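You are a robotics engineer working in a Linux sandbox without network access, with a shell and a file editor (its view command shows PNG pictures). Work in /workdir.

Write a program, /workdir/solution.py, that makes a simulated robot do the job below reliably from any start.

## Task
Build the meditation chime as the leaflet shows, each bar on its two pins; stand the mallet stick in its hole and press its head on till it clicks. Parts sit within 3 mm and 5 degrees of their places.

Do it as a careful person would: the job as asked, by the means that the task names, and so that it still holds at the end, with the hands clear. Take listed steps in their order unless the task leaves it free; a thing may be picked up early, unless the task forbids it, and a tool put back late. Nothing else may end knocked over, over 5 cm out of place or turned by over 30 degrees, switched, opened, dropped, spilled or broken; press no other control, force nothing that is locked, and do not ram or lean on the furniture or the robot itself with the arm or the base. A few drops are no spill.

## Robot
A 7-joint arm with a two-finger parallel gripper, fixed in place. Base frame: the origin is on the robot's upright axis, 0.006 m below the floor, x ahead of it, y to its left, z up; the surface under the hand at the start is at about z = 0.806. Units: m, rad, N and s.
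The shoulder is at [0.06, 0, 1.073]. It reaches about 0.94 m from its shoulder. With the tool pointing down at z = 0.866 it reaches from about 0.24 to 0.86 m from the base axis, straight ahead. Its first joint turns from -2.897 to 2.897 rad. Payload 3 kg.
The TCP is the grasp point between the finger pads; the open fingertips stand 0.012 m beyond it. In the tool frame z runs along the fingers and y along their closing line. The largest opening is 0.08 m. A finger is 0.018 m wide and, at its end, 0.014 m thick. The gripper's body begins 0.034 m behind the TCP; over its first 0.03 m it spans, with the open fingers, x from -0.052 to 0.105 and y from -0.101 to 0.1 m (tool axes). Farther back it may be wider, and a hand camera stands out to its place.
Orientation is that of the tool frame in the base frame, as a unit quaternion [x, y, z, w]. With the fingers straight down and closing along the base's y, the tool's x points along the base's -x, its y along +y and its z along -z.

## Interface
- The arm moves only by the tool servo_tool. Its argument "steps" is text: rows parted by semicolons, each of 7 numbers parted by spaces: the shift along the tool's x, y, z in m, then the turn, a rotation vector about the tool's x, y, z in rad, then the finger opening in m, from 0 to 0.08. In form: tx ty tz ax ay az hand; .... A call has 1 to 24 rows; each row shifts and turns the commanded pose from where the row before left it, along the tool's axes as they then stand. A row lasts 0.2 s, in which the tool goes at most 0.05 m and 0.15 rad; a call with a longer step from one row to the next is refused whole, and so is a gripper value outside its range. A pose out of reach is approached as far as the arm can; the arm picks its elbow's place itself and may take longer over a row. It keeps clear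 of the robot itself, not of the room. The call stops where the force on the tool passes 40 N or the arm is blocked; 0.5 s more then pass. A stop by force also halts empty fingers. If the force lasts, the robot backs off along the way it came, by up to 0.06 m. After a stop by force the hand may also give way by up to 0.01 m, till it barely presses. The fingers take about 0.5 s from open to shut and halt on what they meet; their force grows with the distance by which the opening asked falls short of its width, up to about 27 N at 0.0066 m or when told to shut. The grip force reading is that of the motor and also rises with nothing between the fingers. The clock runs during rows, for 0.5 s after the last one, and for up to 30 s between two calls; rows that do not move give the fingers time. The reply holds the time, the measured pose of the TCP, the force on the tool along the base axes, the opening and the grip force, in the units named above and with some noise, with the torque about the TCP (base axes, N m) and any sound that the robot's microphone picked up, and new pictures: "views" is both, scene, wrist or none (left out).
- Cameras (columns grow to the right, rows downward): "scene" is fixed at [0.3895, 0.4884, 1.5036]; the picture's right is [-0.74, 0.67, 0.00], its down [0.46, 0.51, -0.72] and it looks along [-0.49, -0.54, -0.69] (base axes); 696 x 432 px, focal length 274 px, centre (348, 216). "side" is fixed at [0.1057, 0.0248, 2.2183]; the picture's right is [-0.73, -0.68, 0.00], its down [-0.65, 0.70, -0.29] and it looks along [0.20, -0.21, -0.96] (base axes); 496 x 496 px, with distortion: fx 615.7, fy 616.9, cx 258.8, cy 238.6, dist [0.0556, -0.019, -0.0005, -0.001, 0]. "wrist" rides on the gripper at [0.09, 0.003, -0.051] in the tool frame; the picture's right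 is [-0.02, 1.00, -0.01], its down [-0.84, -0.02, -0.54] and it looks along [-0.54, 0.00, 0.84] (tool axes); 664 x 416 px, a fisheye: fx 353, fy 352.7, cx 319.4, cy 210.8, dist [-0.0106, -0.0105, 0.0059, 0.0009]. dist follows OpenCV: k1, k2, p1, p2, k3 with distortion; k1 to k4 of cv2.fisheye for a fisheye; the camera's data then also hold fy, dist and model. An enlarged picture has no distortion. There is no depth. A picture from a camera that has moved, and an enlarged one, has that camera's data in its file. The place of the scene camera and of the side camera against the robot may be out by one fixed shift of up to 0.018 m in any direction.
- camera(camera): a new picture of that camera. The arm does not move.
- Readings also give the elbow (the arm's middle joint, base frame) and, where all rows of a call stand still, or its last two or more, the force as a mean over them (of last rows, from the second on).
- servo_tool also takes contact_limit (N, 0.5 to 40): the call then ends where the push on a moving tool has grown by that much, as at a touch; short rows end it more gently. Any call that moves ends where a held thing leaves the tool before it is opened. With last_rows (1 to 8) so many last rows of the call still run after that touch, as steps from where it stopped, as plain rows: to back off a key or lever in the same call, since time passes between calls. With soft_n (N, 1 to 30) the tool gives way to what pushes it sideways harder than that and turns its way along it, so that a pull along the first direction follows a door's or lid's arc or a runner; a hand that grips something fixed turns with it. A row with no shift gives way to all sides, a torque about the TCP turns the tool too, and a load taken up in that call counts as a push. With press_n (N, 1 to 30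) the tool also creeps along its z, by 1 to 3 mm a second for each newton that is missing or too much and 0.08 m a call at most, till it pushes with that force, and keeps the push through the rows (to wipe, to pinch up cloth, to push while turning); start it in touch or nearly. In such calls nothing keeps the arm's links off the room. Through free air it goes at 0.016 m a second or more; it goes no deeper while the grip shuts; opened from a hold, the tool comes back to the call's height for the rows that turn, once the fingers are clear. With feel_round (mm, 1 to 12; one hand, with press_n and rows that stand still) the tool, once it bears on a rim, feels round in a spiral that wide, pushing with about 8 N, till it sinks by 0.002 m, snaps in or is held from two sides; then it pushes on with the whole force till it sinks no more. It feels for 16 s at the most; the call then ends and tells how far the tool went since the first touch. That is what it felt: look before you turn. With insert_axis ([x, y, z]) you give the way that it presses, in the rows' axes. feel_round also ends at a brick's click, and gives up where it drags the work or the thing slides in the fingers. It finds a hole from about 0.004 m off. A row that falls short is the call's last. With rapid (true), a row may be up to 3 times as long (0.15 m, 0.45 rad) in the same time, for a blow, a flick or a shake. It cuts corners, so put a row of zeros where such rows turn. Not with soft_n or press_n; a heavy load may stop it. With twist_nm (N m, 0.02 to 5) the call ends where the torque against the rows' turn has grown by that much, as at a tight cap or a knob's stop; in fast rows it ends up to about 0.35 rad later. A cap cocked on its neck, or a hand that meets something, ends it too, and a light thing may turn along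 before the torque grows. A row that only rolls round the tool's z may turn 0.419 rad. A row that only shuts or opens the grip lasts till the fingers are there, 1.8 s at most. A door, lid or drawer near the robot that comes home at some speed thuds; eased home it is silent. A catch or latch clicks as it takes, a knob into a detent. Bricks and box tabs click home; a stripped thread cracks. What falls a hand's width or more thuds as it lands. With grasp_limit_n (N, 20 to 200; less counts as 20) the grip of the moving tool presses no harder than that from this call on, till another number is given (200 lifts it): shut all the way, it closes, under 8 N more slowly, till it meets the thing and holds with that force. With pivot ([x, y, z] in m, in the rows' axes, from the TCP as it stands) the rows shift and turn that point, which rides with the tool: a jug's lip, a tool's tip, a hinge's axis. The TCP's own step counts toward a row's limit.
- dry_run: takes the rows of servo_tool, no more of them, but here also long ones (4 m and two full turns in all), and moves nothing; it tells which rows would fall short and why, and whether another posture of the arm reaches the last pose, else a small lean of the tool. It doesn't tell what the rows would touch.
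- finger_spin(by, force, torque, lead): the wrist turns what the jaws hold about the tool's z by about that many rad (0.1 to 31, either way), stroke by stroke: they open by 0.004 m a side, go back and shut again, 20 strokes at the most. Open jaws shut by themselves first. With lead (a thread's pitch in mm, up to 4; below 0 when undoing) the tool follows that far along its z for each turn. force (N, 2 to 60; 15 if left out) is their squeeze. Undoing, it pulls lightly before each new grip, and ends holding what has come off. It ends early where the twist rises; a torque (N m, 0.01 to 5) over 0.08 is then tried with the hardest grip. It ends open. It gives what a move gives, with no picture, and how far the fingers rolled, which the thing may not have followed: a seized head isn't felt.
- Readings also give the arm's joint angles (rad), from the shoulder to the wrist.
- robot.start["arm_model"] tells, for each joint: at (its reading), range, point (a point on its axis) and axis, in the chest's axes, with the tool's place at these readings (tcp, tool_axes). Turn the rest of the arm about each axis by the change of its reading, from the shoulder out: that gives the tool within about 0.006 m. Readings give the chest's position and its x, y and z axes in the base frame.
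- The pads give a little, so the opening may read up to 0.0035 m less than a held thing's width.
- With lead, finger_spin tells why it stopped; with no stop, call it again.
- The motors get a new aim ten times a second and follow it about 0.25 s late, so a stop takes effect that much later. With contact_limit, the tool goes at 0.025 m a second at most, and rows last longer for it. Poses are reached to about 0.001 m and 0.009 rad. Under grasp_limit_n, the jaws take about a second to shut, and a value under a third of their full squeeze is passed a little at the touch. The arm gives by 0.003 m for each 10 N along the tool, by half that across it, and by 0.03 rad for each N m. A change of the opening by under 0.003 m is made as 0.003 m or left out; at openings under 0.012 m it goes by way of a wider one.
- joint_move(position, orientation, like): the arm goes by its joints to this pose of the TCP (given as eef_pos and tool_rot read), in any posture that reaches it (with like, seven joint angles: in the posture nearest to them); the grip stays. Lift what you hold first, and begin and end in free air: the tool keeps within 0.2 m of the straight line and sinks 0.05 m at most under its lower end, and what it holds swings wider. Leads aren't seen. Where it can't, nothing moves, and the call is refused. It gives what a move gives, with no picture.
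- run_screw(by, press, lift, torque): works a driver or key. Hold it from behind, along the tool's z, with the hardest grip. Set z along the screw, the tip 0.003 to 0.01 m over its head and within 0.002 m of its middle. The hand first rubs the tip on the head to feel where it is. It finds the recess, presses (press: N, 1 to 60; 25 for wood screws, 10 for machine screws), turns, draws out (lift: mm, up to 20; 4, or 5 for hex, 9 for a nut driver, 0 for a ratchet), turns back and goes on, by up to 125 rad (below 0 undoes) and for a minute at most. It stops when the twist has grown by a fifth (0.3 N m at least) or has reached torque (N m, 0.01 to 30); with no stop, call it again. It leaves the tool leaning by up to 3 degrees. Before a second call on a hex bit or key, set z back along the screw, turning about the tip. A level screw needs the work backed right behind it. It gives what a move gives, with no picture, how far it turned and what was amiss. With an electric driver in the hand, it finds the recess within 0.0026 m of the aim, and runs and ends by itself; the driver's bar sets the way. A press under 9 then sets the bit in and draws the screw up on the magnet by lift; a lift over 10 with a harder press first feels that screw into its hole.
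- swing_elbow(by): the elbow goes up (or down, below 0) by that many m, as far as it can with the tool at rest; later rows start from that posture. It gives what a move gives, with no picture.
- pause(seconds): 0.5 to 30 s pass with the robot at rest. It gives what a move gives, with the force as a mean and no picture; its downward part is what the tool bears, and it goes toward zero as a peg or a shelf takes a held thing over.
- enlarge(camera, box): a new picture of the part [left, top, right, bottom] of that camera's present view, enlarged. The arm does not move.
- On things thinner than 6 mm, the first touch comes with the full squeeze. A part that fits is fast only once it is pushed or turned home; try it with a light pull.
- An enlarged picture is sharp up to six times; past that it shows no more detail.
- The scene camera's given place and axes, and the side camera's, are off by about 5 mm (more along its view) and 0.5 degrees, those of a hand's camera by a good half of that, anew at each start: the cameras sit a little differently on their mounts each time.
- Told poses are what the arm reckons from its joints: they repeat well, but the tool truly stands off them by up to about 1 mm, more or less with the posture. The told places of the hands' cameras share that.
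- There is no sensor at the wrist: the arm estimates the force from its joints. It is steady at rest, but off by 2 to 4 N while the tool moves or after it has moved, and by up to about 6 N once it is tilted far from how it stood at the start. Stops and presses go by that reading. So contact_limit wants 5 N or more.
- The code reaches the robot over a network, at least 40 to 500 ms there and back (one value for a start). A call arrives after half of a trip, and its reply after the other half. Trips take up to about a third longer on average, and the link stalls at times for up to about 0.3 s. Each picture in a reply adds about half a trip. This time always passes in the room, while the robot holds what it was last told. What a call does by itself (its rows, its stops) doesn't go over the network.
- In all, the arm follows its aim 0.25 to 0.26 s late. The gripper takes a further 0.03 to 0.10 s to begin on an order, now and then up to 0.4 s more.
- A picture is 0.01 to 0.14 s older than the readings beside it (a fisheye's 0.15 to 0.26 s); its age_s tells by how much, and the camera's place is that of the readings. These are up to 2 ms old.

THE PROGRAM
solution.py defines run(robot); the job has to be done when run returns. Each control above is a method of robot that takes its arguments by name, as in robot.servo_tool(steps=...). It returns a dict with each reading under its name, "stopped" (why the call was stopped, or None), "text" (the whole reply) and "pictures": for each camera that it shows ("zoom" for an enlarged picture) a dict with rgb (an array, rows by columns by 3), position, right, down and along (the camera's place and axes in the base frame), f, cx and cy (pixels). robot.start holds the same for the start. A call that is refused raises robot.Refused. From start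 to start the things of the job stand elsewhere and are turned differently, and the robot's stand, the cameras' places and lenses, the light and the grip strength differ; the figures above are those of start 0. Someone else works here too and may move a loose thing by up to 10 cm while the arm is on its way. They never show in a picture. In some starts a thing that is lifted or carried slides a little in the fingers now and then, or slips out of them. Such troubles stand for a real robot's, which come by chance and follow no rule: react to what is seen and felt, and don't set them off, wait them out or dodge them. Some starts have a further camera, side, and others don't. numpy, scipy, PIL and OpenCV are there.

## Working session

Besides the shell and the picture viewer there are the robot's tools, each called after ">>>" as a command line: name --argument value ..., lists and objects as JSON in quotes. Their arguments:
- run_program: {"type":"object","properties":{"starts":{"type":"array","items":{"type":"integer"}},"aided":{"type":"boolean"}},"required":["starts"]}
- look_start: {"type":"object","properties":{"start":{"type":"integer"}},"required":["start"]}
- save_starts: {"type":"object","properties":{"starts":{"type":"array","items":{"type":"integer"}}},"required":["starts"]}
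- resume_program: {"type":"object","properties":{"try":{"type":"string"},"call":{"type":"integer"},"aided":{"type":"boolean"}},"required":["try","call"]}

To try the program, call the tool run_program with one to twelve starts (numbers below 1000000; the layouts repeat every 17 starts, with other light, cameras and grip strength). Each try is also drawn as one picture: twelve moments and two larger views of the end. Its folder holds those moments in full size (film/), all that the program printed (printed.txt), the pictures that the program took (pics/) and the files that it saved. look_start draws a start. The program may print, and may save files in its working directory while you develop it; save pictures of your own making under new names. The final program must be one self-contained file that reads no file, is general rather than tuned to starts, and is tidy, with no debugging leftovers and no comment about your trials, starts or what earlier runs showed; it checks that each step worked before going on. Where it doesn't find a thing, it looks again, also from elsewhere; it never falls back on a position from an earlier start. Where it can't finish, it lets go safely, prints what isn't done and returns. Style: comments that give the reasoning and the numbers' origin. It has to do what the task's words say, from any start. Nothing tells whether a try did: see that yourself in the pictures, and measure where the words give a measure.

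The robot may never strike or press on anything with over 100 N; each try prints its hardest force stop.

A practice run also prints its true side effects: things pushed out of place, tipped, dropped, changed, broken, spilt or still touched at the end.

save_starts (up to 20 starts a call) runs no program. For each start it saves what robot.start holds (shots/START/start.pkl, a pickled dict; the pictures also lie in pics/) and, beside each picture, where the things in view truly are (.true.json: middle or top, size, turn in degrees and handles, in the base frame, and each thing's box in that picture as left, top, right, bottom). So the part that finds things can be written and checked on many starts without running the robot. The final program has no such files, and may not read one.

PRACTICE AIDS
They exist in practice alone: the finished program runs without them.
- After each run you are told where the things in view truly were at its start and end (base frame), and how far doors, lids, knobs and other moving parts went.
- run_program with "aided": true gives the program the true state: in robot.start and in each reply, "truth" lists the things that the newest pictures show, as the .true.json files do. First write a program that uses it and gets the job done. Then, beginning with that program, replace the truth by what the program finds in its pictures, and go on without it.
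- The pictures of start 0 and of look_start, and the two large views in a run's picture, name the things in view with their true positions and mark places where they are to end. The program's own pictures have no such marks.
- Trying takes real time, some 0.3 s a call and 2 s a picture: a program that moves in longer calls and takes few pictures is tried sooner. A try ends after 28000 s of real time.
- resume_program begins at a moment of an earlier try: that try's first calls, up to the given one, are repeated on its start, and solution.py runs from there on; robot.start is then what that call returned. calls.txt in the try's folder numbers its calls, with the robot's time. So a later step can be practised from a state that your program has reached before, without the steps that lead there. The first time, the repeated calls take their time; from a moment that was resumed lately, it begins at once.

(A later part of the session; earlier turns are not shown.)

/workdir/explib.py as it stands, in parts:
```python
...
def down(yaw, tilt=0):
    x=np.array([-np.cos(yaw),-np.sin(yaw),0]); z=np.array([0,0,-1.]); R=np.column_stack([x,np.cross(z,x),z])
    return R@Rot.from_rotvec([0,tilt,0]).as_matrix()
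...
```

```bash
cd /workdir && cat dev/crop.py dev/q.py p.py; ls runs/036_start209 | head -20; ./S 036_start209 036_start215 023_start30| grep head | cut -c1-400; awk '/===== head/{f=1} f' runs/036_start209/log.txt | grep -vE "settled|stops so" | head -75 | cut -c1-130
```

```text
"""crop.py size run:pic,pic ... -> v/a.png (middle crops, one row per run)"""
import sys,glob,cv2,numpy as np
h=int(sys.argv[1]); rows=[]
for a in sys.argv[2:]:
    run,ps=a.split(':'); F=sorted(glob.glob(f'/workdir/runs/{run}/pics/*zoom*.png')); r=[]
    for p in ps.split(','):
        im=cv2.imread(F[int(p)-1]); c=len(im)//2; x=cv2.resize(im[c-h:c+h,c-h:c+h],(170,170)); cv2.putText(x,p,(0,12),0,.45,(0,255,255),1); r.append(x)
    rows.append(np.hstack(r))
w=max(r.shape[1] for r in rows); cv2.imwrite('/workdir/v/a.png',np.vstack([np.pad(r,((0,0),(0,w-r.shape[1]),(0,0))) for r in rows]))
"""quick(run) -> job (current source, state after the survey; cached) and view(n) (lazy, 1-based)"""
exec(open('/workdir/dev/w.py').read())
def quick(run,resumed=None):
    f=f'/workdir/v/q_{run}.pkl'; R='/workdir/runs/'+run
    if not os.path.exists(f):
        G={}; exec(compile(open(R+'/solution.py').read(),'sol','exec'),G)
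        k=G['Job'](G['_Spy'](Replay(R))); k.survey()
        pickle.dump(dict(mm=k.mm,level=k.level,clutter=k.clutter,boards=k.boards,mount_error=k.camera.mount_error,poses=[p.pose for p in k.parts]),open(f,'wb'))
    d=pickle.load(open(f,'rb')); r=Replay(R); j=Job(r)
    j.resize(d['mm']/MM); j.level=d['level']; j.clutter=d['clutter']; j.boards=d['boards']; j.camera.mount_error=d['mount_error']
    for p,q in zip(j.parts,d['poses']): p.pose=q
    j.bridges.sort(key=lambda b: np.linalg.norm(b.place-j.base.place))
    if resumed: r=Replay('/workdir/runs/'+resumed)
    P=[None]; last=r.start
    for n,kw,x in r.C:
        if isinstance(x,str): continue
        if n=='enlarge': P.append((x,last))
        elif 'eef_pos' in x: last=x
    def view(n):
        x,l=P[n]; z=dict(x['pictures']['zoom'],rgb=cv2.imread(r.F[n-1])[...,::-1]); tool=pose(l['eef_pos'],Rotation.from_quat(l['tool_rot']).as_matrix())
        v=View(z,d['mount_error'],make_hand(l['finger_gap'],tool)); v.tool=tool; v.gap=l['finger_gap']; v.truth=x.get('truth'); v.n=n; return v
    return j,view
def seat_all(j,parts):
    for p in parts:
        j.homes[p]=levelled(p.pose,p.bottom)
        p.pose=j.seat(p); j.built.append(p)
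"""p.py run ncols scale picnumbers... (1-based zoom index as in log 'pN'); N:x,y,w crops"""
import sys,glob,os,cv2,numpy as np
run=glob.glob('/workdir/runs/'+sys.argv[1])[0]; n=int(sys.argv[2]); S=int(664*float(sys.argv[3]))
ims=[]
for a in sys.argv[4:]:
    if '_' in a: run=glob.glob('/workdir/runs/'+a)[0]; continue
    F=sorted(glob.glob(run+'/pics/*zoom.png'),key=lambda f:int(os.path.basename(f).split('_')[0]))
    if '_ji' in open(run+'/solution.py').read(): F=F[1:]
    k,_,c=a.partition(':')
    for kk in (range(int(k.split('-')[0]),int(k.split('-')[1])+1) if '-' in k else [int(k)]):
        im=cv2.imread(F[kk-1])
        if c: x,y,w=map(int,c.split(',')); im=im[y:y+w,x:x+w]
        im=cv2.resize(im,(S,S),interpolation=cv2.INTER_AREA if im.shape[0]>S else cv2.INTER_CUBIC); cv2.putText(im,str(kk),(4,18),0,0.6,(0,255,255),2); ims.append(im)
while len(ims)%n: ims.append(ims[0]*0)
cv2.imwrite('/workdir/v/a.png',np.vstack([np.hstack(ims[i:i+n]) for i in range(0,len(ims),n)]))
calls.pkl
calls.txt
film
film.png
log.txt
pics
printed.txt
solution.py
p158 head: !p163:hand's way !p168:hand's way g220 L P12 P20 P30 P36 =7.1 slidep180 =7.5 slidep184 =7.6 slidep188 =7.2 slidep192 =7.4 slidep196 =7.6 slidep200 =7.0 slidep204 =7.6 slidep208 =7.1 slidep212 =7.3 slidep216 =7.2 slidep220 =7.2 slidep224 =7.2 slidep228 =7.4 slidep232 =7.5 slidep236 =7.5 slidep240 =7.3 slidep244 =7.3 slidep248 =7.5 slidep252 =7.4 slidep256 =7.4 slidep260
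p92 head: g94 L P12 P20 P30 P36 =9.8 slidep104 =13.8 slidep108 =11.5 slidep112 =13.5 slidep116 =13.5 slidep120 =13.5 slidep124 =11.8 slidep128 =13.5 slidep132 =13.8 slidep136 =13.1 slidep140 =13.2 slidep144 =13.9 slidep148 =13.8 slidep152 =13.1 slidep156 =9.9 slidep160 =13.7 slidep164 =13.7 slidep168 =9.9 slidep172 =13.7 slidep176 =10.2 slidep180 =13.1 slidep184 =10.7 slidep188 =10.5 slidep192
p120 head: g1 L P12 P20 P30 P30 =7.8 slidep132 =0.9
c582 p158 t1205 ===== head
c582 p158 t1205 travel at 240.09
c584 p159 t1210 travel at 193.29
c586 p159 t1215 travel at 193.29
c588 p160 t1220 travel at 193.29
c590 p161 t1224 refit head 0.94 [-0.3 -0.3 1.1 0.0 -0.0 0.0] 
c590 p161 t1224 plan 206.65 63.00 [10.0 -17.5 5.3] [29.4 22.3 -43.8] 107.90 76.32
c590 p161 t1224 travel at 177.46
c592 p161 t1235 off aim [0.0 -0.9 -1.9 4.5 -3.1 0.8]
c594 p162 t1236 refit head 0.96 [-0.3 -0.7 0.2 -0.0 0.0 -0.0] 
c594 p162 t1236 socket 0.15 22.89
c594 p162 t1236 plan 201.90 63.00 [10.1 -17.4 5.3] [29.3 22.5 -43.8] 108.24 76.32
c594 p162 t1236 travel at 115.13
c597 p163 t1244 refit head 0.93 [-0.5 0.5 0.2 0.0 0.0 0.0] 
c600 p163 t1250 move ended stopped in row 10: the force on the tool changed by as much as was ask [4.4 0.2 -23.7 -3.6 3.4 -0.4] [-
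c600 p163 t1250 at grasp [4.5 0.3 -23.7 -0.7 -1.5 2.0] [-0.2 1.0 0.8] 76.60
c600 p163 t1250 SETBACK something is in the hand's way
c601 p163 t1251 travel at 179.04
c604 p164 t1259 travel at 194.87
c606 p164 t1264 travel at 194.87
c609 p165 t1270 travel at 194.87
c611 p166 t1274 refit head 0.93 [0.9 0.4 -0.6 -0.0 0.0 0.0] 
c611 p166 t1274 plan 222.22 24.00 [0.0 -3.3 5.3] [22.2 29.5 -43.8] 122.72 40.32
c611 p166 t1274 travel at 179.04
c614 p167 t1285 refit head 0.96 [-0.7 -0.6 0.5 -0.0 -0.0 0.0] 
c614 p167 t1285 socket 0.14 43.59
c614 p167 t1285 plan 213.06 63.00 [10.1 -17.4 5.3] [29.3 22.5 -43.8] 108.20 76.32
c614 p167 t1285 travel at 114.98
c617 p168 t1294 refit head 0.95 [-0.2 0.2 0.1 -0.0 -0.0 0.0] 
c619 p168 t1299 move ended stopped in row 14: the force on the tool changed by as much as was ask [3.0 0.5 -17.4 -2.8 3.5 -3.5] [1
c619 p168 t1299 at grasp [3.0 0.5 -17.4 -2.8 3.5 -3.5] [1.5 1.3 1.5] 76.60
c619 p168 t1299 SETBACK something is in the hand's way
c620 p168 t1300 travel at 179.11
c623 p169 t1308 travel at 194.94
c625 p169 t1313 travel at 194.94
c628 p170 t1320 travel at 194.94
c630 p171 t1324 refit head 0.92 [0.8 0.3 -0.5 -0.0 0.0 0.0] 
c630 p171 t1324 plan 225.27 24.00 [0.1 -3.3 5.3] [21.7 29.9 -43.8] 123.83 40.32
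c630 p171 t1324 travel at 179.11
c633 p172 t1335 refit head 0.94 [-0.7 -0.7 0.6 -0.0 -0.0 0.0] 
c633 p172 t1335 socket 0.00 50.70
c633 p172 t1335 plan 219.70 25.00 [1.6 -4.5 5.3] [22.5 29.3 -43.8] 122.33 44.32
c633 p172 t1335 travel at 115.14
c634 p172 t1340 felt down 2
c637 p173 t1345 refit head 0.95 [-0.1 0.0 0.0 -0.0 0.0 0.0] 
c643 p173 t1356 at grasp [0.7 0.6 -1.3 -2.4 -5.6 -3.3] [1.1 0.6 2.7] 44.60
c644 p173 t1358 gripped 26.70 28.32 31.90 [1.3 0.1 2.7]
c645 p173 t1360 place cost 0.05
c645 p173 t1360 travel at 229.16
c647 p174 t1365 refit head 1.00 [-0.0 -0.1 3.2 0.0 -0.0 0.0] 
c647 p174 t1365 in hand [-0.1 0.0 4.5] [639.9 4.0 -768.4]
c647 p174 t1365 chime 0.93 [-0.5 -0.7 -1.2 -3.8 -1.1 -0.4] 
c647 p174 t1365 refit stick 0.97 [-0.2 -0.3 1.3 2.6 1.3 -18.8] 
c648 p174 t1368 off aim [-0.2 0.1 -1.8 1.1 6.2 -2.8]
c650 p175 t1369 refit head 0.29 [-0.4 0.6 -5.9 -0.0 -0.0 -0.0] 
c650 p175 t1369 refit head 1.00 [0.1 -0.0 -0.9 0.0 0.0 -0.0] 
c650 p175 t1369 in hand [-0.7 0.1 5.1] [639.9 4.0 -768.4]
c650 p175 t1369 chime 0.97 [0.3 0.1 0.8 -0.4 -1.0 0.1] 
c650 p175 t1369 refit stick 0.97 [-0.2 -0.1 -0.5 0.8 1.0 -11.4] 
c655 p175 t1377 move ended stopped in row 11: the force on the tool changed by as much as was ask [12.5 0.2 -14.4 0.8 -0.8 7.1] [0
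c655 p175 t1377 lowered [-0.1 -0.2 7.5] [0.9 -1.7 1.1]
c657 p175 t1382 head press 12 [0.0 -0.1 7.3] [1.2 -1.3 4.7] 
c657 p175 t1382 is on? [0.0 -0.1 7.3] 0.00 0.00
c659 p175 t1388 head press 20 [-0.3 0.1 6.6] [2.0 -1.4 4.8] 
c659 p175 t1388 is on? [-0.3 0.1 6.6] 0.00 0.00
c661 p175 t1393 head press 30 [-0.5 -0.5 4.2] [1.9 -0.3 5.1] 
c661 p175 t1393 is on? [-0.5 -0.5 4.2] 0.00 0.00
c663 p175 t1398 firm [2.2 -0.8 32.6]
c664 p175 t1400 head press 36 [-0.6 -0.0 3.4] [1.6 -0.4 5.4] 
c664 p175 t1400 is on? [-0.6 -0.0 3.4] 0.00 0.00
c665 p176 t1400 refit head 0.95 [-0.0 -0.0 2.4 0.0 -0.0 0.0] 
c665 p176 t1400 in hand [0.8 0.1 3.2] [639.9 4.0 -768.4]
c665 p176 t1400 chime 0.92 [-0.1 0.0 0.1 0.8 -0.2 -0.1] 
c665 p176 t1400 refit stick 0.81 [-1.4 2.5 1.5 -19.4 -4.9 24.4] 
c665 p176 t1400 is on? [0.8 -2.6 4.3] 0.00 0.00
```

```bash
cd /workdir && python3 p.py 036_start209 6 0.3 177-179:182,182,300 257-259:182,182,300 036_start215 101-103:182,182,300 105-107:182,182,300 023_start30 129-131:182,182,300 133-135:182,182,300
```

```text
(no output)
```

View /workdir/v/a.png

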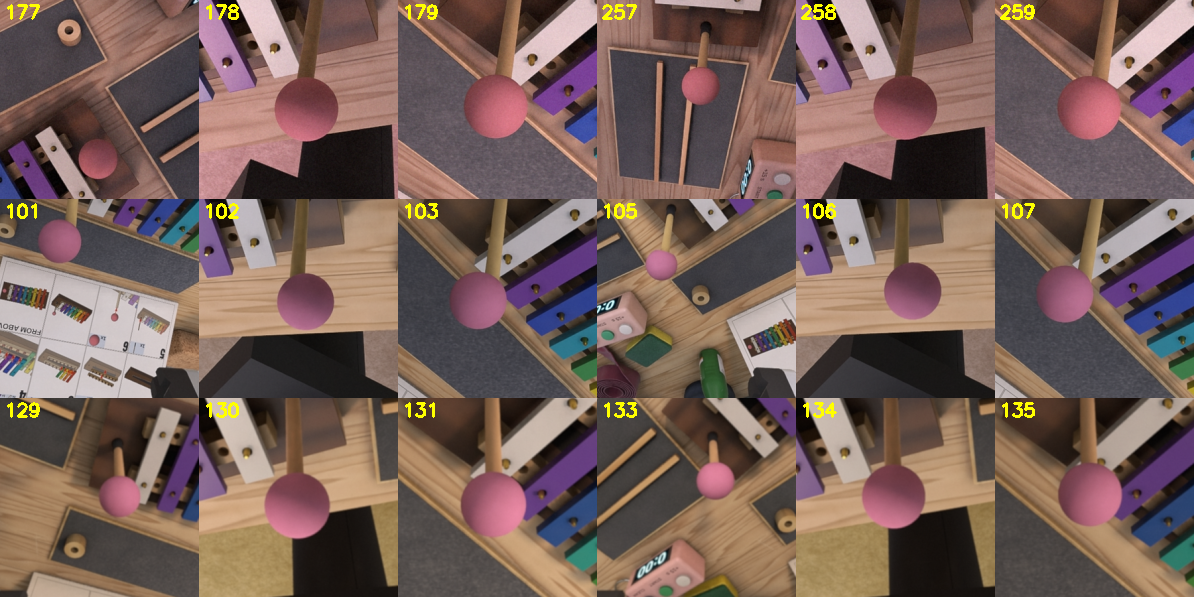

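```bash
cd /workdir && sed -n 652,658p runs/036_start209/calls.txt | cut -c1-150; cat > solution.py <<'E'
import numpy as np
def run(robot):
    def tr(tag):
        r=robot.servo_tool(steps="0 0 0 0 0 0 0",views="both")
        for t in r['truth']:
            if t['name'] in('mallet head','mallet stick'): print(tag,{k:v for k,v in t.items() if k!='box'})
        print(r['eef_pos'],r['force'])
    tr('a')
    r=robot.servo_tool(steps=";".join(["0 0 0 0 0 0 0"]*10),press_n=20,insert_axis=[-.64,0,.768]); print(r.get('heard'))
    tr('b')
E
```

```text
652 1371.6 s servo_tool
653 1372.8 s servo_tool
654 1373.9 s servo_tool
655 1376.8 s servo_tool
656 1379.5 s servo_tool
657 1382.2 s servo_tool
658 1384.9 s servo_tool
```

>>> resume_program --try "036_start209" --call 655 --aided true

```text
start 209: the program ran to its end; ended at 1382 s after 3 calls; force stops 0; side effects: ch head is still touched; picture: runs/037_start209/film.png
truly, at the start (base frame, m): chime base middle [0.411, 0.385, 0.82], turned -45.0 degrees; pin bridge middle [0.518, 0.459, 0.821], turned 131.0 degrees; pin bridge middle [0.554, 0.522, 0.821], turned 130.0 degrees; chime bar middle [0.169, 0.593, 0.816], turned 132.0 degrees; chime bar middle [0.08, 0.692, 0.816], turned 136.0 degrees; chime bar middle [0.595, 0.173, 0.816], turned 134.0 degrees; chime bar middle [0.678, 0.061, 0.816], turned -47.0 degrees; chime bar middle [0.554, 0.212, 0.816], turned 151.0 degrees; chime bar middle [0.64, 0.124, 0.816], turned 145.0 degrees; chime bar middle [0.206, 0.543, 0.816], turned 131.0 degrees; chime bar middle [0.147, 0.655, 0.816], turned -65.0 degrees; mallet stick middle [0.637, 0.351, 0.879], turned 18.0 degrees; mallet head middle [0.427, 0.801, 0.808], turned 95.0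 degrees; bar board middle [0.155, 0.621, 0.804], turned -49.0 degrees
truly, at the end (base frame, m): chime base middle [0.411, 0.385, 0.82], turned -45.0 degrees; pin bridge middle [0.376, 0.369, 0.85], turned 138.0 degrees; pin bridge middle [0.427, 0.42, 0.85], turned 132.0 degrees; chime bar middle [0.317, 0.48, 0.857], turned 135.0 degrees; chime bar middle [0.34, 0.455, 0.857], turned 135.0 degrees; chime bar middle [0.365, 0.431, 0.857], turned 135.0 degrees; chime bar middle [0.39, 0.406, 0.857], turned -45.0 degrees; chime bar middle [0.414, 0.382, 0.857], turned 135.0 degrees; chime bar middle [0.438, 0.358, 0.857], turned 135.0 degrees; chime bar middle [0.462, 0.334, 0.857], turned 135.0 degrees; chime bar middle [0.486, 0.309, 0.857], turned -45.0 degrees; mallet stick middle [0.515, 0.284, 0.882], turned 9.0 degrees; mallet head middle [0.515, 0.284, 0.964], turned 49.0 degrees; bar board middle [0.616, 0.127, 0.804], turned -47.0 degrees; bridge board middle [0.544, 0.491, 0.81], turned -51.0 degrees; add key middle [0.756, 0.229, 0.855], slid to -0.0 (shut 0.0, open 0.002)
truly, parts that move: middle bench drawer slides from 0 (shut) to 360 (open) mm: 0 at the start, 0 to 0 on the way, 0 at the end; add key slides from 0 (shut) to 2 (open) mm: -0 at the start, -0 to -0 on the way, -0 at the end; start key slides from 0 (shut) to 2 (open) mm: -0 at the start, -0 to -0 on the way, -0 at the end; mat spray trigger turns from 0 (shut) to 20 (open) degrees: -0 at the start, -0 to -0 on the way, -0 at the end; clear key slides from 0 (shut) to 2 (open) mm: -0 at the start, -0 to -0 on the way, -0 at the end
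a {'name': 'mallet stick', 'centre': [0.515, 0.284, 0.882], 'size': [0.011, 0.011, 0.151], 'yaw': 9.0, 'tilt': 1, 'foot_top_z': [0.807, 0.958]}
a {'name': 'mallet head', 'centre': [0.515, 0.283, 0.966], 'size': [0.028, 0.027, 0.024], 'yaw': 48.0, 'tilt': 11, 'foot_top_z': [0.95, 0.981]}
[0.5111, 0.2821, 0.9689] [1.1, -1.6, 0.5]
None
b {'name': 'mallet stick', 'centre': [0.515, 0.284, 0.882], 'size': [0.011, 0.011, 0.151], 'yaw': 9.0, 'tilt': 1, 'foot_top_z': [0.806, 0.958]}
b {'name': 'mallet head', 'centre': [0.515, 0.284, 0.964], 'size': [0.028, 0.027, 0.024], 'yaw': 49.0, 'tilt': 11, 'foot_top_z': [0.949, 0.98]}
[0.5114, 0.2834, 0.9677] [0.5, -1.2, 19.8]
```

```bash
cd /workdir && cat > dev/e_wig.py <<'E'
import numpy as np
from scipy.spatial.transform import Rotation as R
np.set_printoptions(precision=1,suppress=True)
def run(robot):
    def tr(tag,r):
        z=robot.camera(camera="wrist")
        T={t['name']:t for t in z['truth']}
        h,s=T['mallet head'],T.get('mallet stick')
        print(tag,'tilt',h['tilt'],s and s['tilt'],s and np.subtract(h['centre'],s['centre'])*1000,np.array(r['force']),np.array(r['moment'])*100,r.get('heard',''),(r['stopped'] or '')[:40])
    r=robot.servo_tool(steps="0 0 0 0 0 0 0"); tr('a',r)
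    M=R.from_quat(r['tool_rot']).as_matrix(); down=-M[2]
    a=np.array([0,1.,0]); b=np.cross(a,down); cur=np.zeros(3)
    r=robot.servo_tool(steps=";".join(["0 0 0 0 0 0 0"]*10),press_n=F,insert_axis=down.tolist()); tr('b',r)
    for amp in AMPS:
      for k in range(8):
        t=amp*(np.cos(k*np.pi/4)*a+np.sin(k*np.pi/4)*b); d=(R.from_rotvec(cur).inv()*R.from_rotvec(t)).as_rotvec()/4; cur=t
        M=R.from_quat(r['tool_rot']).as_matrix()
        r=robot.servo_tool(steps=";".join([f"0 0 0 {d[0]} {d[1]} {d[2]} 0"]*4),press_n=F,insert_axis=(-M[2]).tolist(),pivot=[0,0,0.005]); tr((amp,k),r)
        if r.get('heard'): return
E
(cat dev/e_wig.py; echo "F=22; AMPS=(.06,.12)") > solution.py
```

```text
(no output)
```

>>> resume_program --try "036_start209" --call 655 --aided true

```text
start 209: the program ran to its end; ended at 1407 s after 34 calls; force stops 0; side effects: ch head is still touched; picture: runs/038_start209/film.png
truly, at the start (base frame, m): chime base middle [0.411, 0.385, 0.82], turned -45.0 degrees; pin bridge middle [0.518, 0.459, 0.821], turned 131.0 degrees; pin bridge middle [0.554, 0.522, 0.821], turned 130.0 degrees; chime bar middle [0.169, 0.593, 0.816], turned 132.0 degrees; chime bar middle [0.08, 0.692, 0.816], turned 136.0 degrees; chime bar middle [0.595, 0.173, 0.816], turned 134.0 degrees; chime bar middle [0.678, 0.061, 0.816], turned -47.0 degrees; chime bar middle [0.554, 0.212, 0.816], turned 151.0 degrees; chime bar middle [0.64, 0.124, 0.816], turned 145.0 degrees; chime bar middle [0.206, 0.543, 0.816], turned 131.0 degrees; chime bar middle [0.147, 0.655, 0.816], turned -65.0 degrees; mallet stick middle [0.637, 0.351, 0.879], turned 18.0 degrees; mallet head middle [0.427, 0.801, 0.808], turned 95.0 degrees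; bar board middle [0.155, 0.621, 0.804], turned -49.0 degrees
truly, at the end (base frame, m): chime base middle [0.411, 0.385, 0.82], turned -45.0 degrees; pin bridge middle [0.376, 0.369, 0.85], turned 138.0 degrees; pin bridge middle [0.427, 0.42, 0.85], turned 132.0 degrees; chime bar middle [0.317, 0.48, 0.857], turned 135.0 degrees; chime bar middle [0.34, 0.455, 0.857], turned 135.0 degrees; chime bar middle [0.365, 0.431, 0.857], turned 135.0 degrees; chime bar middle [0.39, 0.406, 0.857], turned -45.0 degrees; chime bar middle [0.414, 0.382, 0.857], turned 135.0 degrees; chime bar middle [0.438, 0.358, 0.857], turned 135.0 degrees; chime bar middle [0.462, 0.334, 0.857], turned 135.0 degrees; chime bar middle [0.486, 0.309, 0.857], turned -45.0 degrees; mallet stick middle [0.515, 0.283, 0.882], turned 5.0 degrees; mallet head middle [0.515, 0.283, 0.959], turned 48.0 degrees; bar board middle [0.616, 0.127, 0.804], turned -47.0 degrees; bridge board middle [0.544, 0.491, 0.81], turned -51.0 degrees; add key middle [0.756, 0.229, 0.855], slid to -0.0 (shut 0.0, open 0.002)
truly, parts that move: add key slides from 0 (shut) to 2 (open) mm: -0 at the start, -0 to -0 on the way, -0 at the end
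a tilt 11 1 [ 0. -1. 84.] [ 1.1 -1.6  0.5] [6. 9. 3.]  
b tilt 12 1 [ 0. -1. 82.] [ 0.7 -1.6 21.9] [7. 6. 9.]  
(0.06, 0) tilt 12 1 [ 0. -1. 82.] [ 1.4 -1.5 20.8] [ 3. 14.  7.]  
(0.06, 1) tilt 14 1 [ 0. -2. 82.] [ 1.4 -1.6 21.4] [ 4. 12. -5.]  
(0.06, 2) tilt 15 1 [ 0. -2. 82.] [ 1.7 -1.2 21.5] [ -1.  17. -14.]  
(0.06, 3) tilt 15 1 [ 1. -1. 82.] [ 1.4 -1.4 23.1] [ 1. 17. -7.]  
(0.06, 4) tilt 13 1 [ 1. -1. 82.] [ 1.4 -1.1 21.1] [  0.  16. -15.]  
(0.06, 5) tilt 10 1 [ 1. -1. 82.] [ 1.7 -0.6 22.4] [-2. 25.  0.]  
(0.06, 6) tilt 8 1 [ 1. -1. 82.] [ 1.5  0.2 21.4] [ -7.  22. -15.]  
(0.06, 7) tilt 10 1 [ 0. -1. 82.] [ 1.1 -1.  21.7] [ 5. 14. -3.]  
(0.12, 0) tilt 13 1 [ 0. -2. 81.] [ 1.4 -0.9 21. ] [ 4. 39. -1.]  
(0.12, 1) tilt 16 1 [ 0. -2. 81.] [ 1.6 -1.2 21.7] [ 5. 12.  4.]  
(0.12, 2) tilt 17 1 [ 0. -1. 82.] [ 2.3 -1.6 23.8] [-2.  9. 12.]  
(0.12, 3) tilt 17 1 [ 1. -1. 82.] [ 1.6 -0.9 21.3] [17.  5.  1.]  
(0.12, 4) tilt 14 1 [ 2. -1. 82.] [ 1.5 -1.3 22.2] [13.  8.  7.]  
(0.12, 5) tilt 9 1 [ 1.  0. 82.] [ 2.3 -1.1 21.3] [18.  8. -7.]  
(0.12, 6) tilt 5 0 [ 0.  0. 77.] [ 2.1 -0.5 13.8] [  9.  28. -23.] snap
```

>>> resume_program --try "036_start215" --call 341 --aided true

```text
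start 215: the program ran to its end; ended at 595 s after 36 calls; force stops 0; side effects: ch head is still touched; picture: runs/039_start215/film.png
truly, at the start (base frame, m): chime base middle [0.34, 0.431, 0.818], turned -44.0 degrees; pin bridge middle [0.462, 0.503, 0.818], turned 130.0 degrees; pin bridge middle [0.475, 0.549, 0.818], turned 133.0 degrees; chime bar middle [0.521, 0.194, 0.814], turned 112.0 degrees; chime bar middle [0.123, 0.62, 0.814], turned 152.0 degrees; chime bar middle [0.495, 0.236, 0.814], turned -57.0 degrees; chime bar middle [0.154, 0.58, 0.814], turned -43.0 degrees; chime bar middle [0.074, 0.638, 0.814], turned -34.0 degrees; chime bar middle [0.578, 0.062, 0.814], turned 129.0 degrees; chime bar middle [0.016, 0.671, 0.814], turned -3.0 degrees; chime bar middle [0.539, 0.12, 0.814], turned -72.0 degrees; mallet stick middle [0.598, 0.396, 0.876], turned 14.0 degrees; mallet head middle [0.316, 0.821, 0.806], turned -34.0 degrees; bar board middle [0.086, 0.639, 0.802], turned -35.0 degrees; yoga block middle [0.19, 0.888, 0.907], turned -60.0 degrees
truly, at the end (base frame, m): chime base middle [0.34, 0.432, 0.818], turned -44.0 degrees; pin bridge middle [0.306, 0.416, 0.847], turned 139.0 degrees; pin bridge middle [0.355, 0.466, 0.847], turned 133.0 degrees; chime bar middle [0.246, 0.524, 0.854], turned 136.0 degrees; chime bar middle [0.27, 0.5, 0.854], turned 136.0 degrees; chime bar middle [0.293, 0.477, 0.854], turned -44.0 degrees; chime bar middle [0.317, 0.453, 0.854], turned -44.0 degrees; chime bar middle [0.343, 0.429, 0.854], turned -44.0 degrees; chime bar middle [0.367, 0.406, 0.854], turned 136.0 degrees; chime bar middle [0.392, 0.381, 0.854], turned -44.0 degrees; chime bar middle [0.416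, 0.358, 0.854], turned -44.0 degrees; mallet stick middle [0.445, 0.333, 0.879], turned 30.0 degrees; mallet head middle [0.449, 0.334, 0.955], turned -80.0 degrees; add key middle [0.656, 0.266, 0.852], slid to -0.0 (shut 0.0, open 0.002); bridge board middle [0.479, 0.53, 0.807], turned -49.0 degrees; bar board middle [0.537, 0.148, 0.802], turned -58.0 degrees
truly, parts that move: start key slides from 0 (shut) to 2 (open) mm: -0 at the start, -0 to -0 on the way, -0 at the end; clear key slides from 0 (shut) to 2 (open) mm: -0 at the start, -0 to -0 on the way, -0 at the end; middle bench drawer slides from 0 (shut) to 360 (open) mm: 39.5 at the start, 39.5 to 39.5 on the way, 39.5 at the end; mat spray trigger turns from 0 (shut) to 20 (open) degrees: -0 at the start, -0 to -0 on the way, -0 at the end; add key slides from 0 (shut) to 2 (open) mm: -0 at the start, -0 to -0 on the way, -0 at the end
a tilt 7 1 [ 1.  0. 83.] [0.3 0.8 0.7] [-21.  -7.  -1.]  
b tilt 9 1 [ 3.  0. 81.] [-0.6  1.2 21.6] [-26. -22.  -2.]  
(0.06, 0) tilt 9 1 [ 2.  1. 80.] [-0.4 -0.2 21.5] [ -2. -25.   3.]  
(0.06, 1) tilt 8 1 [ 2.  0. 78.] [-0.2  1.5 18.2] [ -8. -10.  -5.]  
(0.06, 2) tilt 6 1 [ 2.  0. 76.] [-0.4  0.1 18.2] [-25. -36.  -7.]  
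(0.06, 3) tilt 7 1 [ 2.  0. 76.] [-0.1 -0.4 22.7] [-23. -27. -11.]  
(0.06, 4) tilt 6 1 [ 1.  0. 76.] [-0.9  0.7 20.2] [-10. -21.  -4.]  
(0.06, 5) tilt 6 1 [ 2.  0. 76.] [-0.2  1.8 20.7] [-11. -22.  -6.]  
(0.06, 6) tilt 5 1 [ 1.  0. 76.] [ 0.4 -0.1 19.5] [  3. -12. -13.]  
(0.06, 7) tilt 5 1 [ 2.  1. 76.] [-0.4  0.5 20. ] [ -8. -31. -19.]  
(0.12, 0) tilt 5 1 [ 2.  2. 76.] [ 1.2  1.2 22.9] [-12. -17.  -7.]  
(0.12, 1) tilt 1 1 [ 2.  1. 76.] [-0.7  0.9 21.4] [ -3.  -3. -10.]  
(0.12, 2) tilt 2 1 [ 1.  1. 76.] [-0.7  0.2 20.4] [  1. -24.  -5.]  
(0.12, 3) tilt 5 1 [ 1.  0. 76.] [ 0.2  0.5 21.3] [ -9. -19.  -7.]  
(0.12, 4) tilt 7 1 [ 2. -1. 76.] [-0.4 -0.2 21.6] [-28. -41. -12.]  
(0.12, 5) tilt 7 1 [ 2.  0. 76.] [-0.7  0.  21.1] [-20. -47.  -3.]  
(0.12, 6) tilt 8 2 [ 3.  0. 76.] [ 0.9  1.1 20.7] [ -4. -45. -18.]  
(0.12, 7) tilt 8 2 [ 4.  1. 76.] [ 0.1  0.6 23.2] [ -6. -29. -14.]
```

>>> resume_program --try "023_start30" --call 456 --aided true

```text
start 30: the program ran to its end; ended at 859 s after 12 calls; force stops 0; side effects: ch head is still touched; picture: runs/040_start30/film.png
truly, at the start (base frame, m): chime base middle [0.534, 0.177, 0.824], turned -79.0 degrees; pin bridge middle [0.706, 0.246, 0.825], turned 88.0 degrees; pin bridge middle [0.762, 0.231, 0.825], turned 95.0 degrees; chime bar middle [0.475, 0.592, 0.82], turned -103.0 degrees; chime bar middle [0.568, -0.23, 0.82], turned 107.0 degrees; chime bar middle [0.538, -0.171, 0.82], turned 88.0 degrees; chime bar middle [0.534, -0.133, 0.82], turned 87.0 degrees; chime bar middle [0.491, 0.477, 0.82], turned -78.0 degrees; chime bar middle [0.511, 0.404, 0.82], turned 82.0 degrees; chime bar middle [0.508, 0.533, 0.82], turned -83.0 degrees; chime bar middle [0.527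, -0.053, 0.82], turned -80.0 degrees; mallet stick middle [0.756, 0.064, 0.887], turned -75.0 degrees; mallet head middle [0.681, 0.435, 0.82], turned -100.0 degrees; bridge board middle [0.736, 0.236, 0.813], turned -86.0 degrees; bar board middle [0.495, 0.511, 0.807], turned -83.0 degrees
truly, at the end (base frame, m): chime base middle [0.534, 0.177, 0.824], turned -79.0 degrees; pin bridge middle [0.493, 0.184, 0.856], turned 104.0 degrees; pin bridge middle [0.569, 0.199, 0.856], turned 98.0 degrees; chime bar middle [0.507, 0.317, 0.864], turned -79.0 degrees; chime bar middle [0.514, 0.281, 0.864], turned 101.0 degrees; chime bar middle [0.52, 0.245, 0.864], turned 101.0 degrees; chime bar middle [0.528, 0.209, 0.864], turned 101.0 degrees; chime bar middle [0.535, 0.174, 0.864], turned -79.0 degrees; chime bar middle [0.542, 0.138, 0.864], turned 101.0 degrees; chime bar middle [0.548, 0.103, 0.864], turned -79.0 degrees; chime bar middle [0.556, 0.066, 0.864], turned -79.0 degrees; mallet stick middle [0.564, 0.025, 0.89], turned -94.0 degrees; mallet head middle [0.564, 0.024, 0.972], turned -117.0 degrees; bar board middle [0.548, -0.149, 0.807], turned -86.0 degrees; add key middle [0.728, -0.148, 0.857], slid to -0.0 (shut 0.0, open 0.002); start key middle [0.731, -0.188, 0.857], slid to -0.0 (shut 0.0, open 0.002)
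truly, parts that move: middle bench drawer slides from 0 (shut) to 360 (open) mm: 0 at the start, 0 to 0 on the way, 0 at the end; add key slides from 0 (shut) to 2 (open) mm: -0 at the start, -0 to -0 on the way, -0 at the end; start key slides from 0 (shut) to 2 (open) mm: -0 at the start, -0 to -0 on the way, -0 at the end; mat spray trigger turns from 0 (shut) to 20 (open) degrees: -0 at the start, -0 to -0 on the way, -0 at the end; clear key slides from 0 (shut) to 2 (open) mm: -0 at the start, -0 to -0 on the way, -0 at the end
a tilt 8 1 [ 0. -1. 89.] [-0.6 -1.9  0.4] [ 10. -14.  12.]  
b tilt 9 1 [ 2. -1. 87.] [-0.8 -2.3 23. ] [  5. -21.  15.]  
(0.06, 0) tilt 10 0 [ 2. -1. 87.] [-0.9 -2.  21. ] [ 12. -28.  10.]  
(0.06, 1) tilt 8 0 [ 2.  0. 87.] [ 0.3 -2.6 19.5] [20. -8.  5.]  
(0.06, 2) tilt 7 0 [ 1. -1. 84.] [ 1.1 -1.1 16.8] [ 2.  9. 13.]  
(0.06, 3) tilt 6 0 [ 0. -1. 82.] [ 0.7 -1.8 19.3] [-1.  4.  7.] snap
```

```bash
cd /workdir && grep -c . runs/039_start215/calls.txt; grep -n "def move" -A28 src/50_bench.py; grep -n "def track_load" -A8 src/50_bench.py; (sed "s/r.get('heard',''),/r.get('heard',''),'CAM',z.get('heard',''),/" dev/e_wig.py | sed 's/range(8)/range(4)/'; echo "F=22; AMPS=(.06,)") > solution.py
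```

```text
377
66:    def move(self, *targets, **options):
67-        """Move the arm and keep track of its load; False if it was stopped."""
68-        arrived = self.arm.move(*targets, **options)
69-        self.track_load()
70-        return arrived
71-
72-    def track_load(self):
73-        if self.held:
74-            self.held.pose = self.arm.tool @ self.in_hand
75-            # The thinnest part is 8 mm thick, and the opening reads 3.5 mm short at most.
76-            if self.arm.gap < 3.5 * MM:
77-                lost, self.held = self.held, None
78-                self.lose(lost)
79-                raise Setback(f"the {lost.name} slipped out of the fingers")
80-
81-    def travel(self, target):
82-        """Go up, across and down, no higher than it takes to clear everything by 15 mm."""
83-        self.arm.raise_elbow()
84-        self.arm.unwind()
85-        ends, points = (self.arm.aim, target), self.obstacles(self.held)
86-        for height in max(self.bump_height + 0.05, *(end[2, 3] for end in ends)) + np.arange(0, 0.25, 0.025):
87-            way = [self.arm.drawn_in(raised(end, height - end[2, 3])) for end in ends]
88-            if self.room(self.arm.between(*way, 0.02, 0.15), points) > 15 * MM:
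89-                break
90-        note("travel at", (height - self.level) * 1000)  #dev
91-        # A fast arm strikes hard, so the way down is felt from where there is less room than that.
92-        down = self.arm.between(way[1], target, 0.015, 0.15)
93-        clear = list(itertools.takewhile(lambda tool: self.room([tool], points) > 15 * MM, down))
94-        arrived = self.move(*way, *clear[-1:])
72:    def track_load(self):
73-        if self.held:
74-            self.held.pose = self.arm.tool @ self.in_hand
75-            # The thinnest part is 8 mm thick, and the opening reads 3.5 mm short at most.
76-            if self.arm.gap < 3.5 * MM:
77-                lost, self.held = self.held, None
78-                self.lose(lost)
79-                raise Setback(f"the {lost.name} slipped out of the fingers")
80-
```

>>> resume_program --try "036_start215" --call 341 --aided true

```text
start 215: the program ran to its end; ended at 575 s after 10 calls; force stops 0; side effects: ch head is still touched; picture: runs/041_start215/film.png
truly, at the start (base frame, m): chime base middle [0.34, 0.431, 0.818], turned -44.0 degrees; pin bridge middle [0.462, 0.503, 0.818], turned 130.0 degrees; pin bridge middle [0.475, 0.549, 0.818], turned 133.0 degrees; chime bar middle [0.521, 0.194, 0.814], turned 112.0 degrees; chime bar middle [0.123, 0.62, 0.814], turned 152.0 degrees; chime bar middle [0.495, 0.236, 0.814], turned -57.0 degrees; chime bar middle [0.154, 0.58, 0.814], turned -43.0 degrees; chime bar middle [0.074, 0.638, 0.814], turned -34.0 degrees; chime bar middle [0.578, 0.062, 0.814], turned 129.0 degrees; chime bar middle [0.016, 0.671, 0.814], turned -3.0 degrees; chime bar middle [0.539, 0.12, 0.814], turned -72.0 degrees; mallet stick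 middle [0.598, 0.396, 0.876], turned 14.0 degrees; mallet head middle [0.316, 0.821, 0.806], turned -34.0 degrees; bar board middle [0.086, 0.639, 0.802], turned -35.0 degrees; yoga block middle [0.19, 0.888, 0.907], turned -60.0 degrees
truly, at the end (base frame, m): chime base middle [0.34, 0.431, 0.818], turned -44.0 degrees; pin bridge middle [0.306, 0.416, 0.847], turned 139.0 degrees; pin bridge middle [0.355, 0.466, 0.847], turned 133.0 degrees; chime bar middle [0.246, 0.524, 0.854], turned 136.0 degrees; chime bar middle [0.27, 0.5, 0.854], turned 136.0 degrees; chime bar middle [0.293, 0.477, 0.854], turned -44.0 degrees; chime bar middle [0.317, 0.453, 0.854], turned -44.0 degrees; chime bar middle [0.343, 0.429, 0.854], turned -44.0 degrees; chime bar middle [0.367, 0.406, 0.854], turned 136.0 degrees; chime bar middle [0.392, 0.381, 0.854], turned -44.0 degrees; chime bar middle [0.416, 0.358, 0.854], turned -44.0 degrees; mallet stick middle [0.444, 0.332, 0.879], turned 32.0 degrees; mallet head middle [0.446, 0.332, 0.956], turned -77.0 degrees; add key middle [0.656, 0.266, 0.852], slid to -0.0 (shut 0.0, open 0.002); bridge board middle [0.479, 0.53, 0.807], turned -49.0 degrees; bar board middle [0.537, 0.148, 0.802], turned -58.0 degrees
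truly, parts that move: add key slides from 0 (shut) to 2 (open) mm: -0 at the start, -0 to -0 on the way, -0 at the end
a tilt 7 1 [ 1.  0. 83.] [0.3 0.8 0.7] [-21.  -7.  -1.]  CAM  
b tilt 9 1 [ 3.  0. 81.] [-0.6  1.2 21.6] [-26. -22.  -2.]  CAM  
(0.06, 0) tilt 10 1 [ 2.  0. 81.] [-0.2 -0.9 20.2] [  0. -24.   5.]  CAM  
(0.06, 1) tilt 8 1 [ 2.  0. 80.] [-1.3  0.9 20.3] [ -1. -24. -17.]  CAM  
(0.06, 2) tilt 6 1 [ 2.  0. 77.] [-1.1  0.1 18. ] [-28. -32. -22.] snap CAM
```

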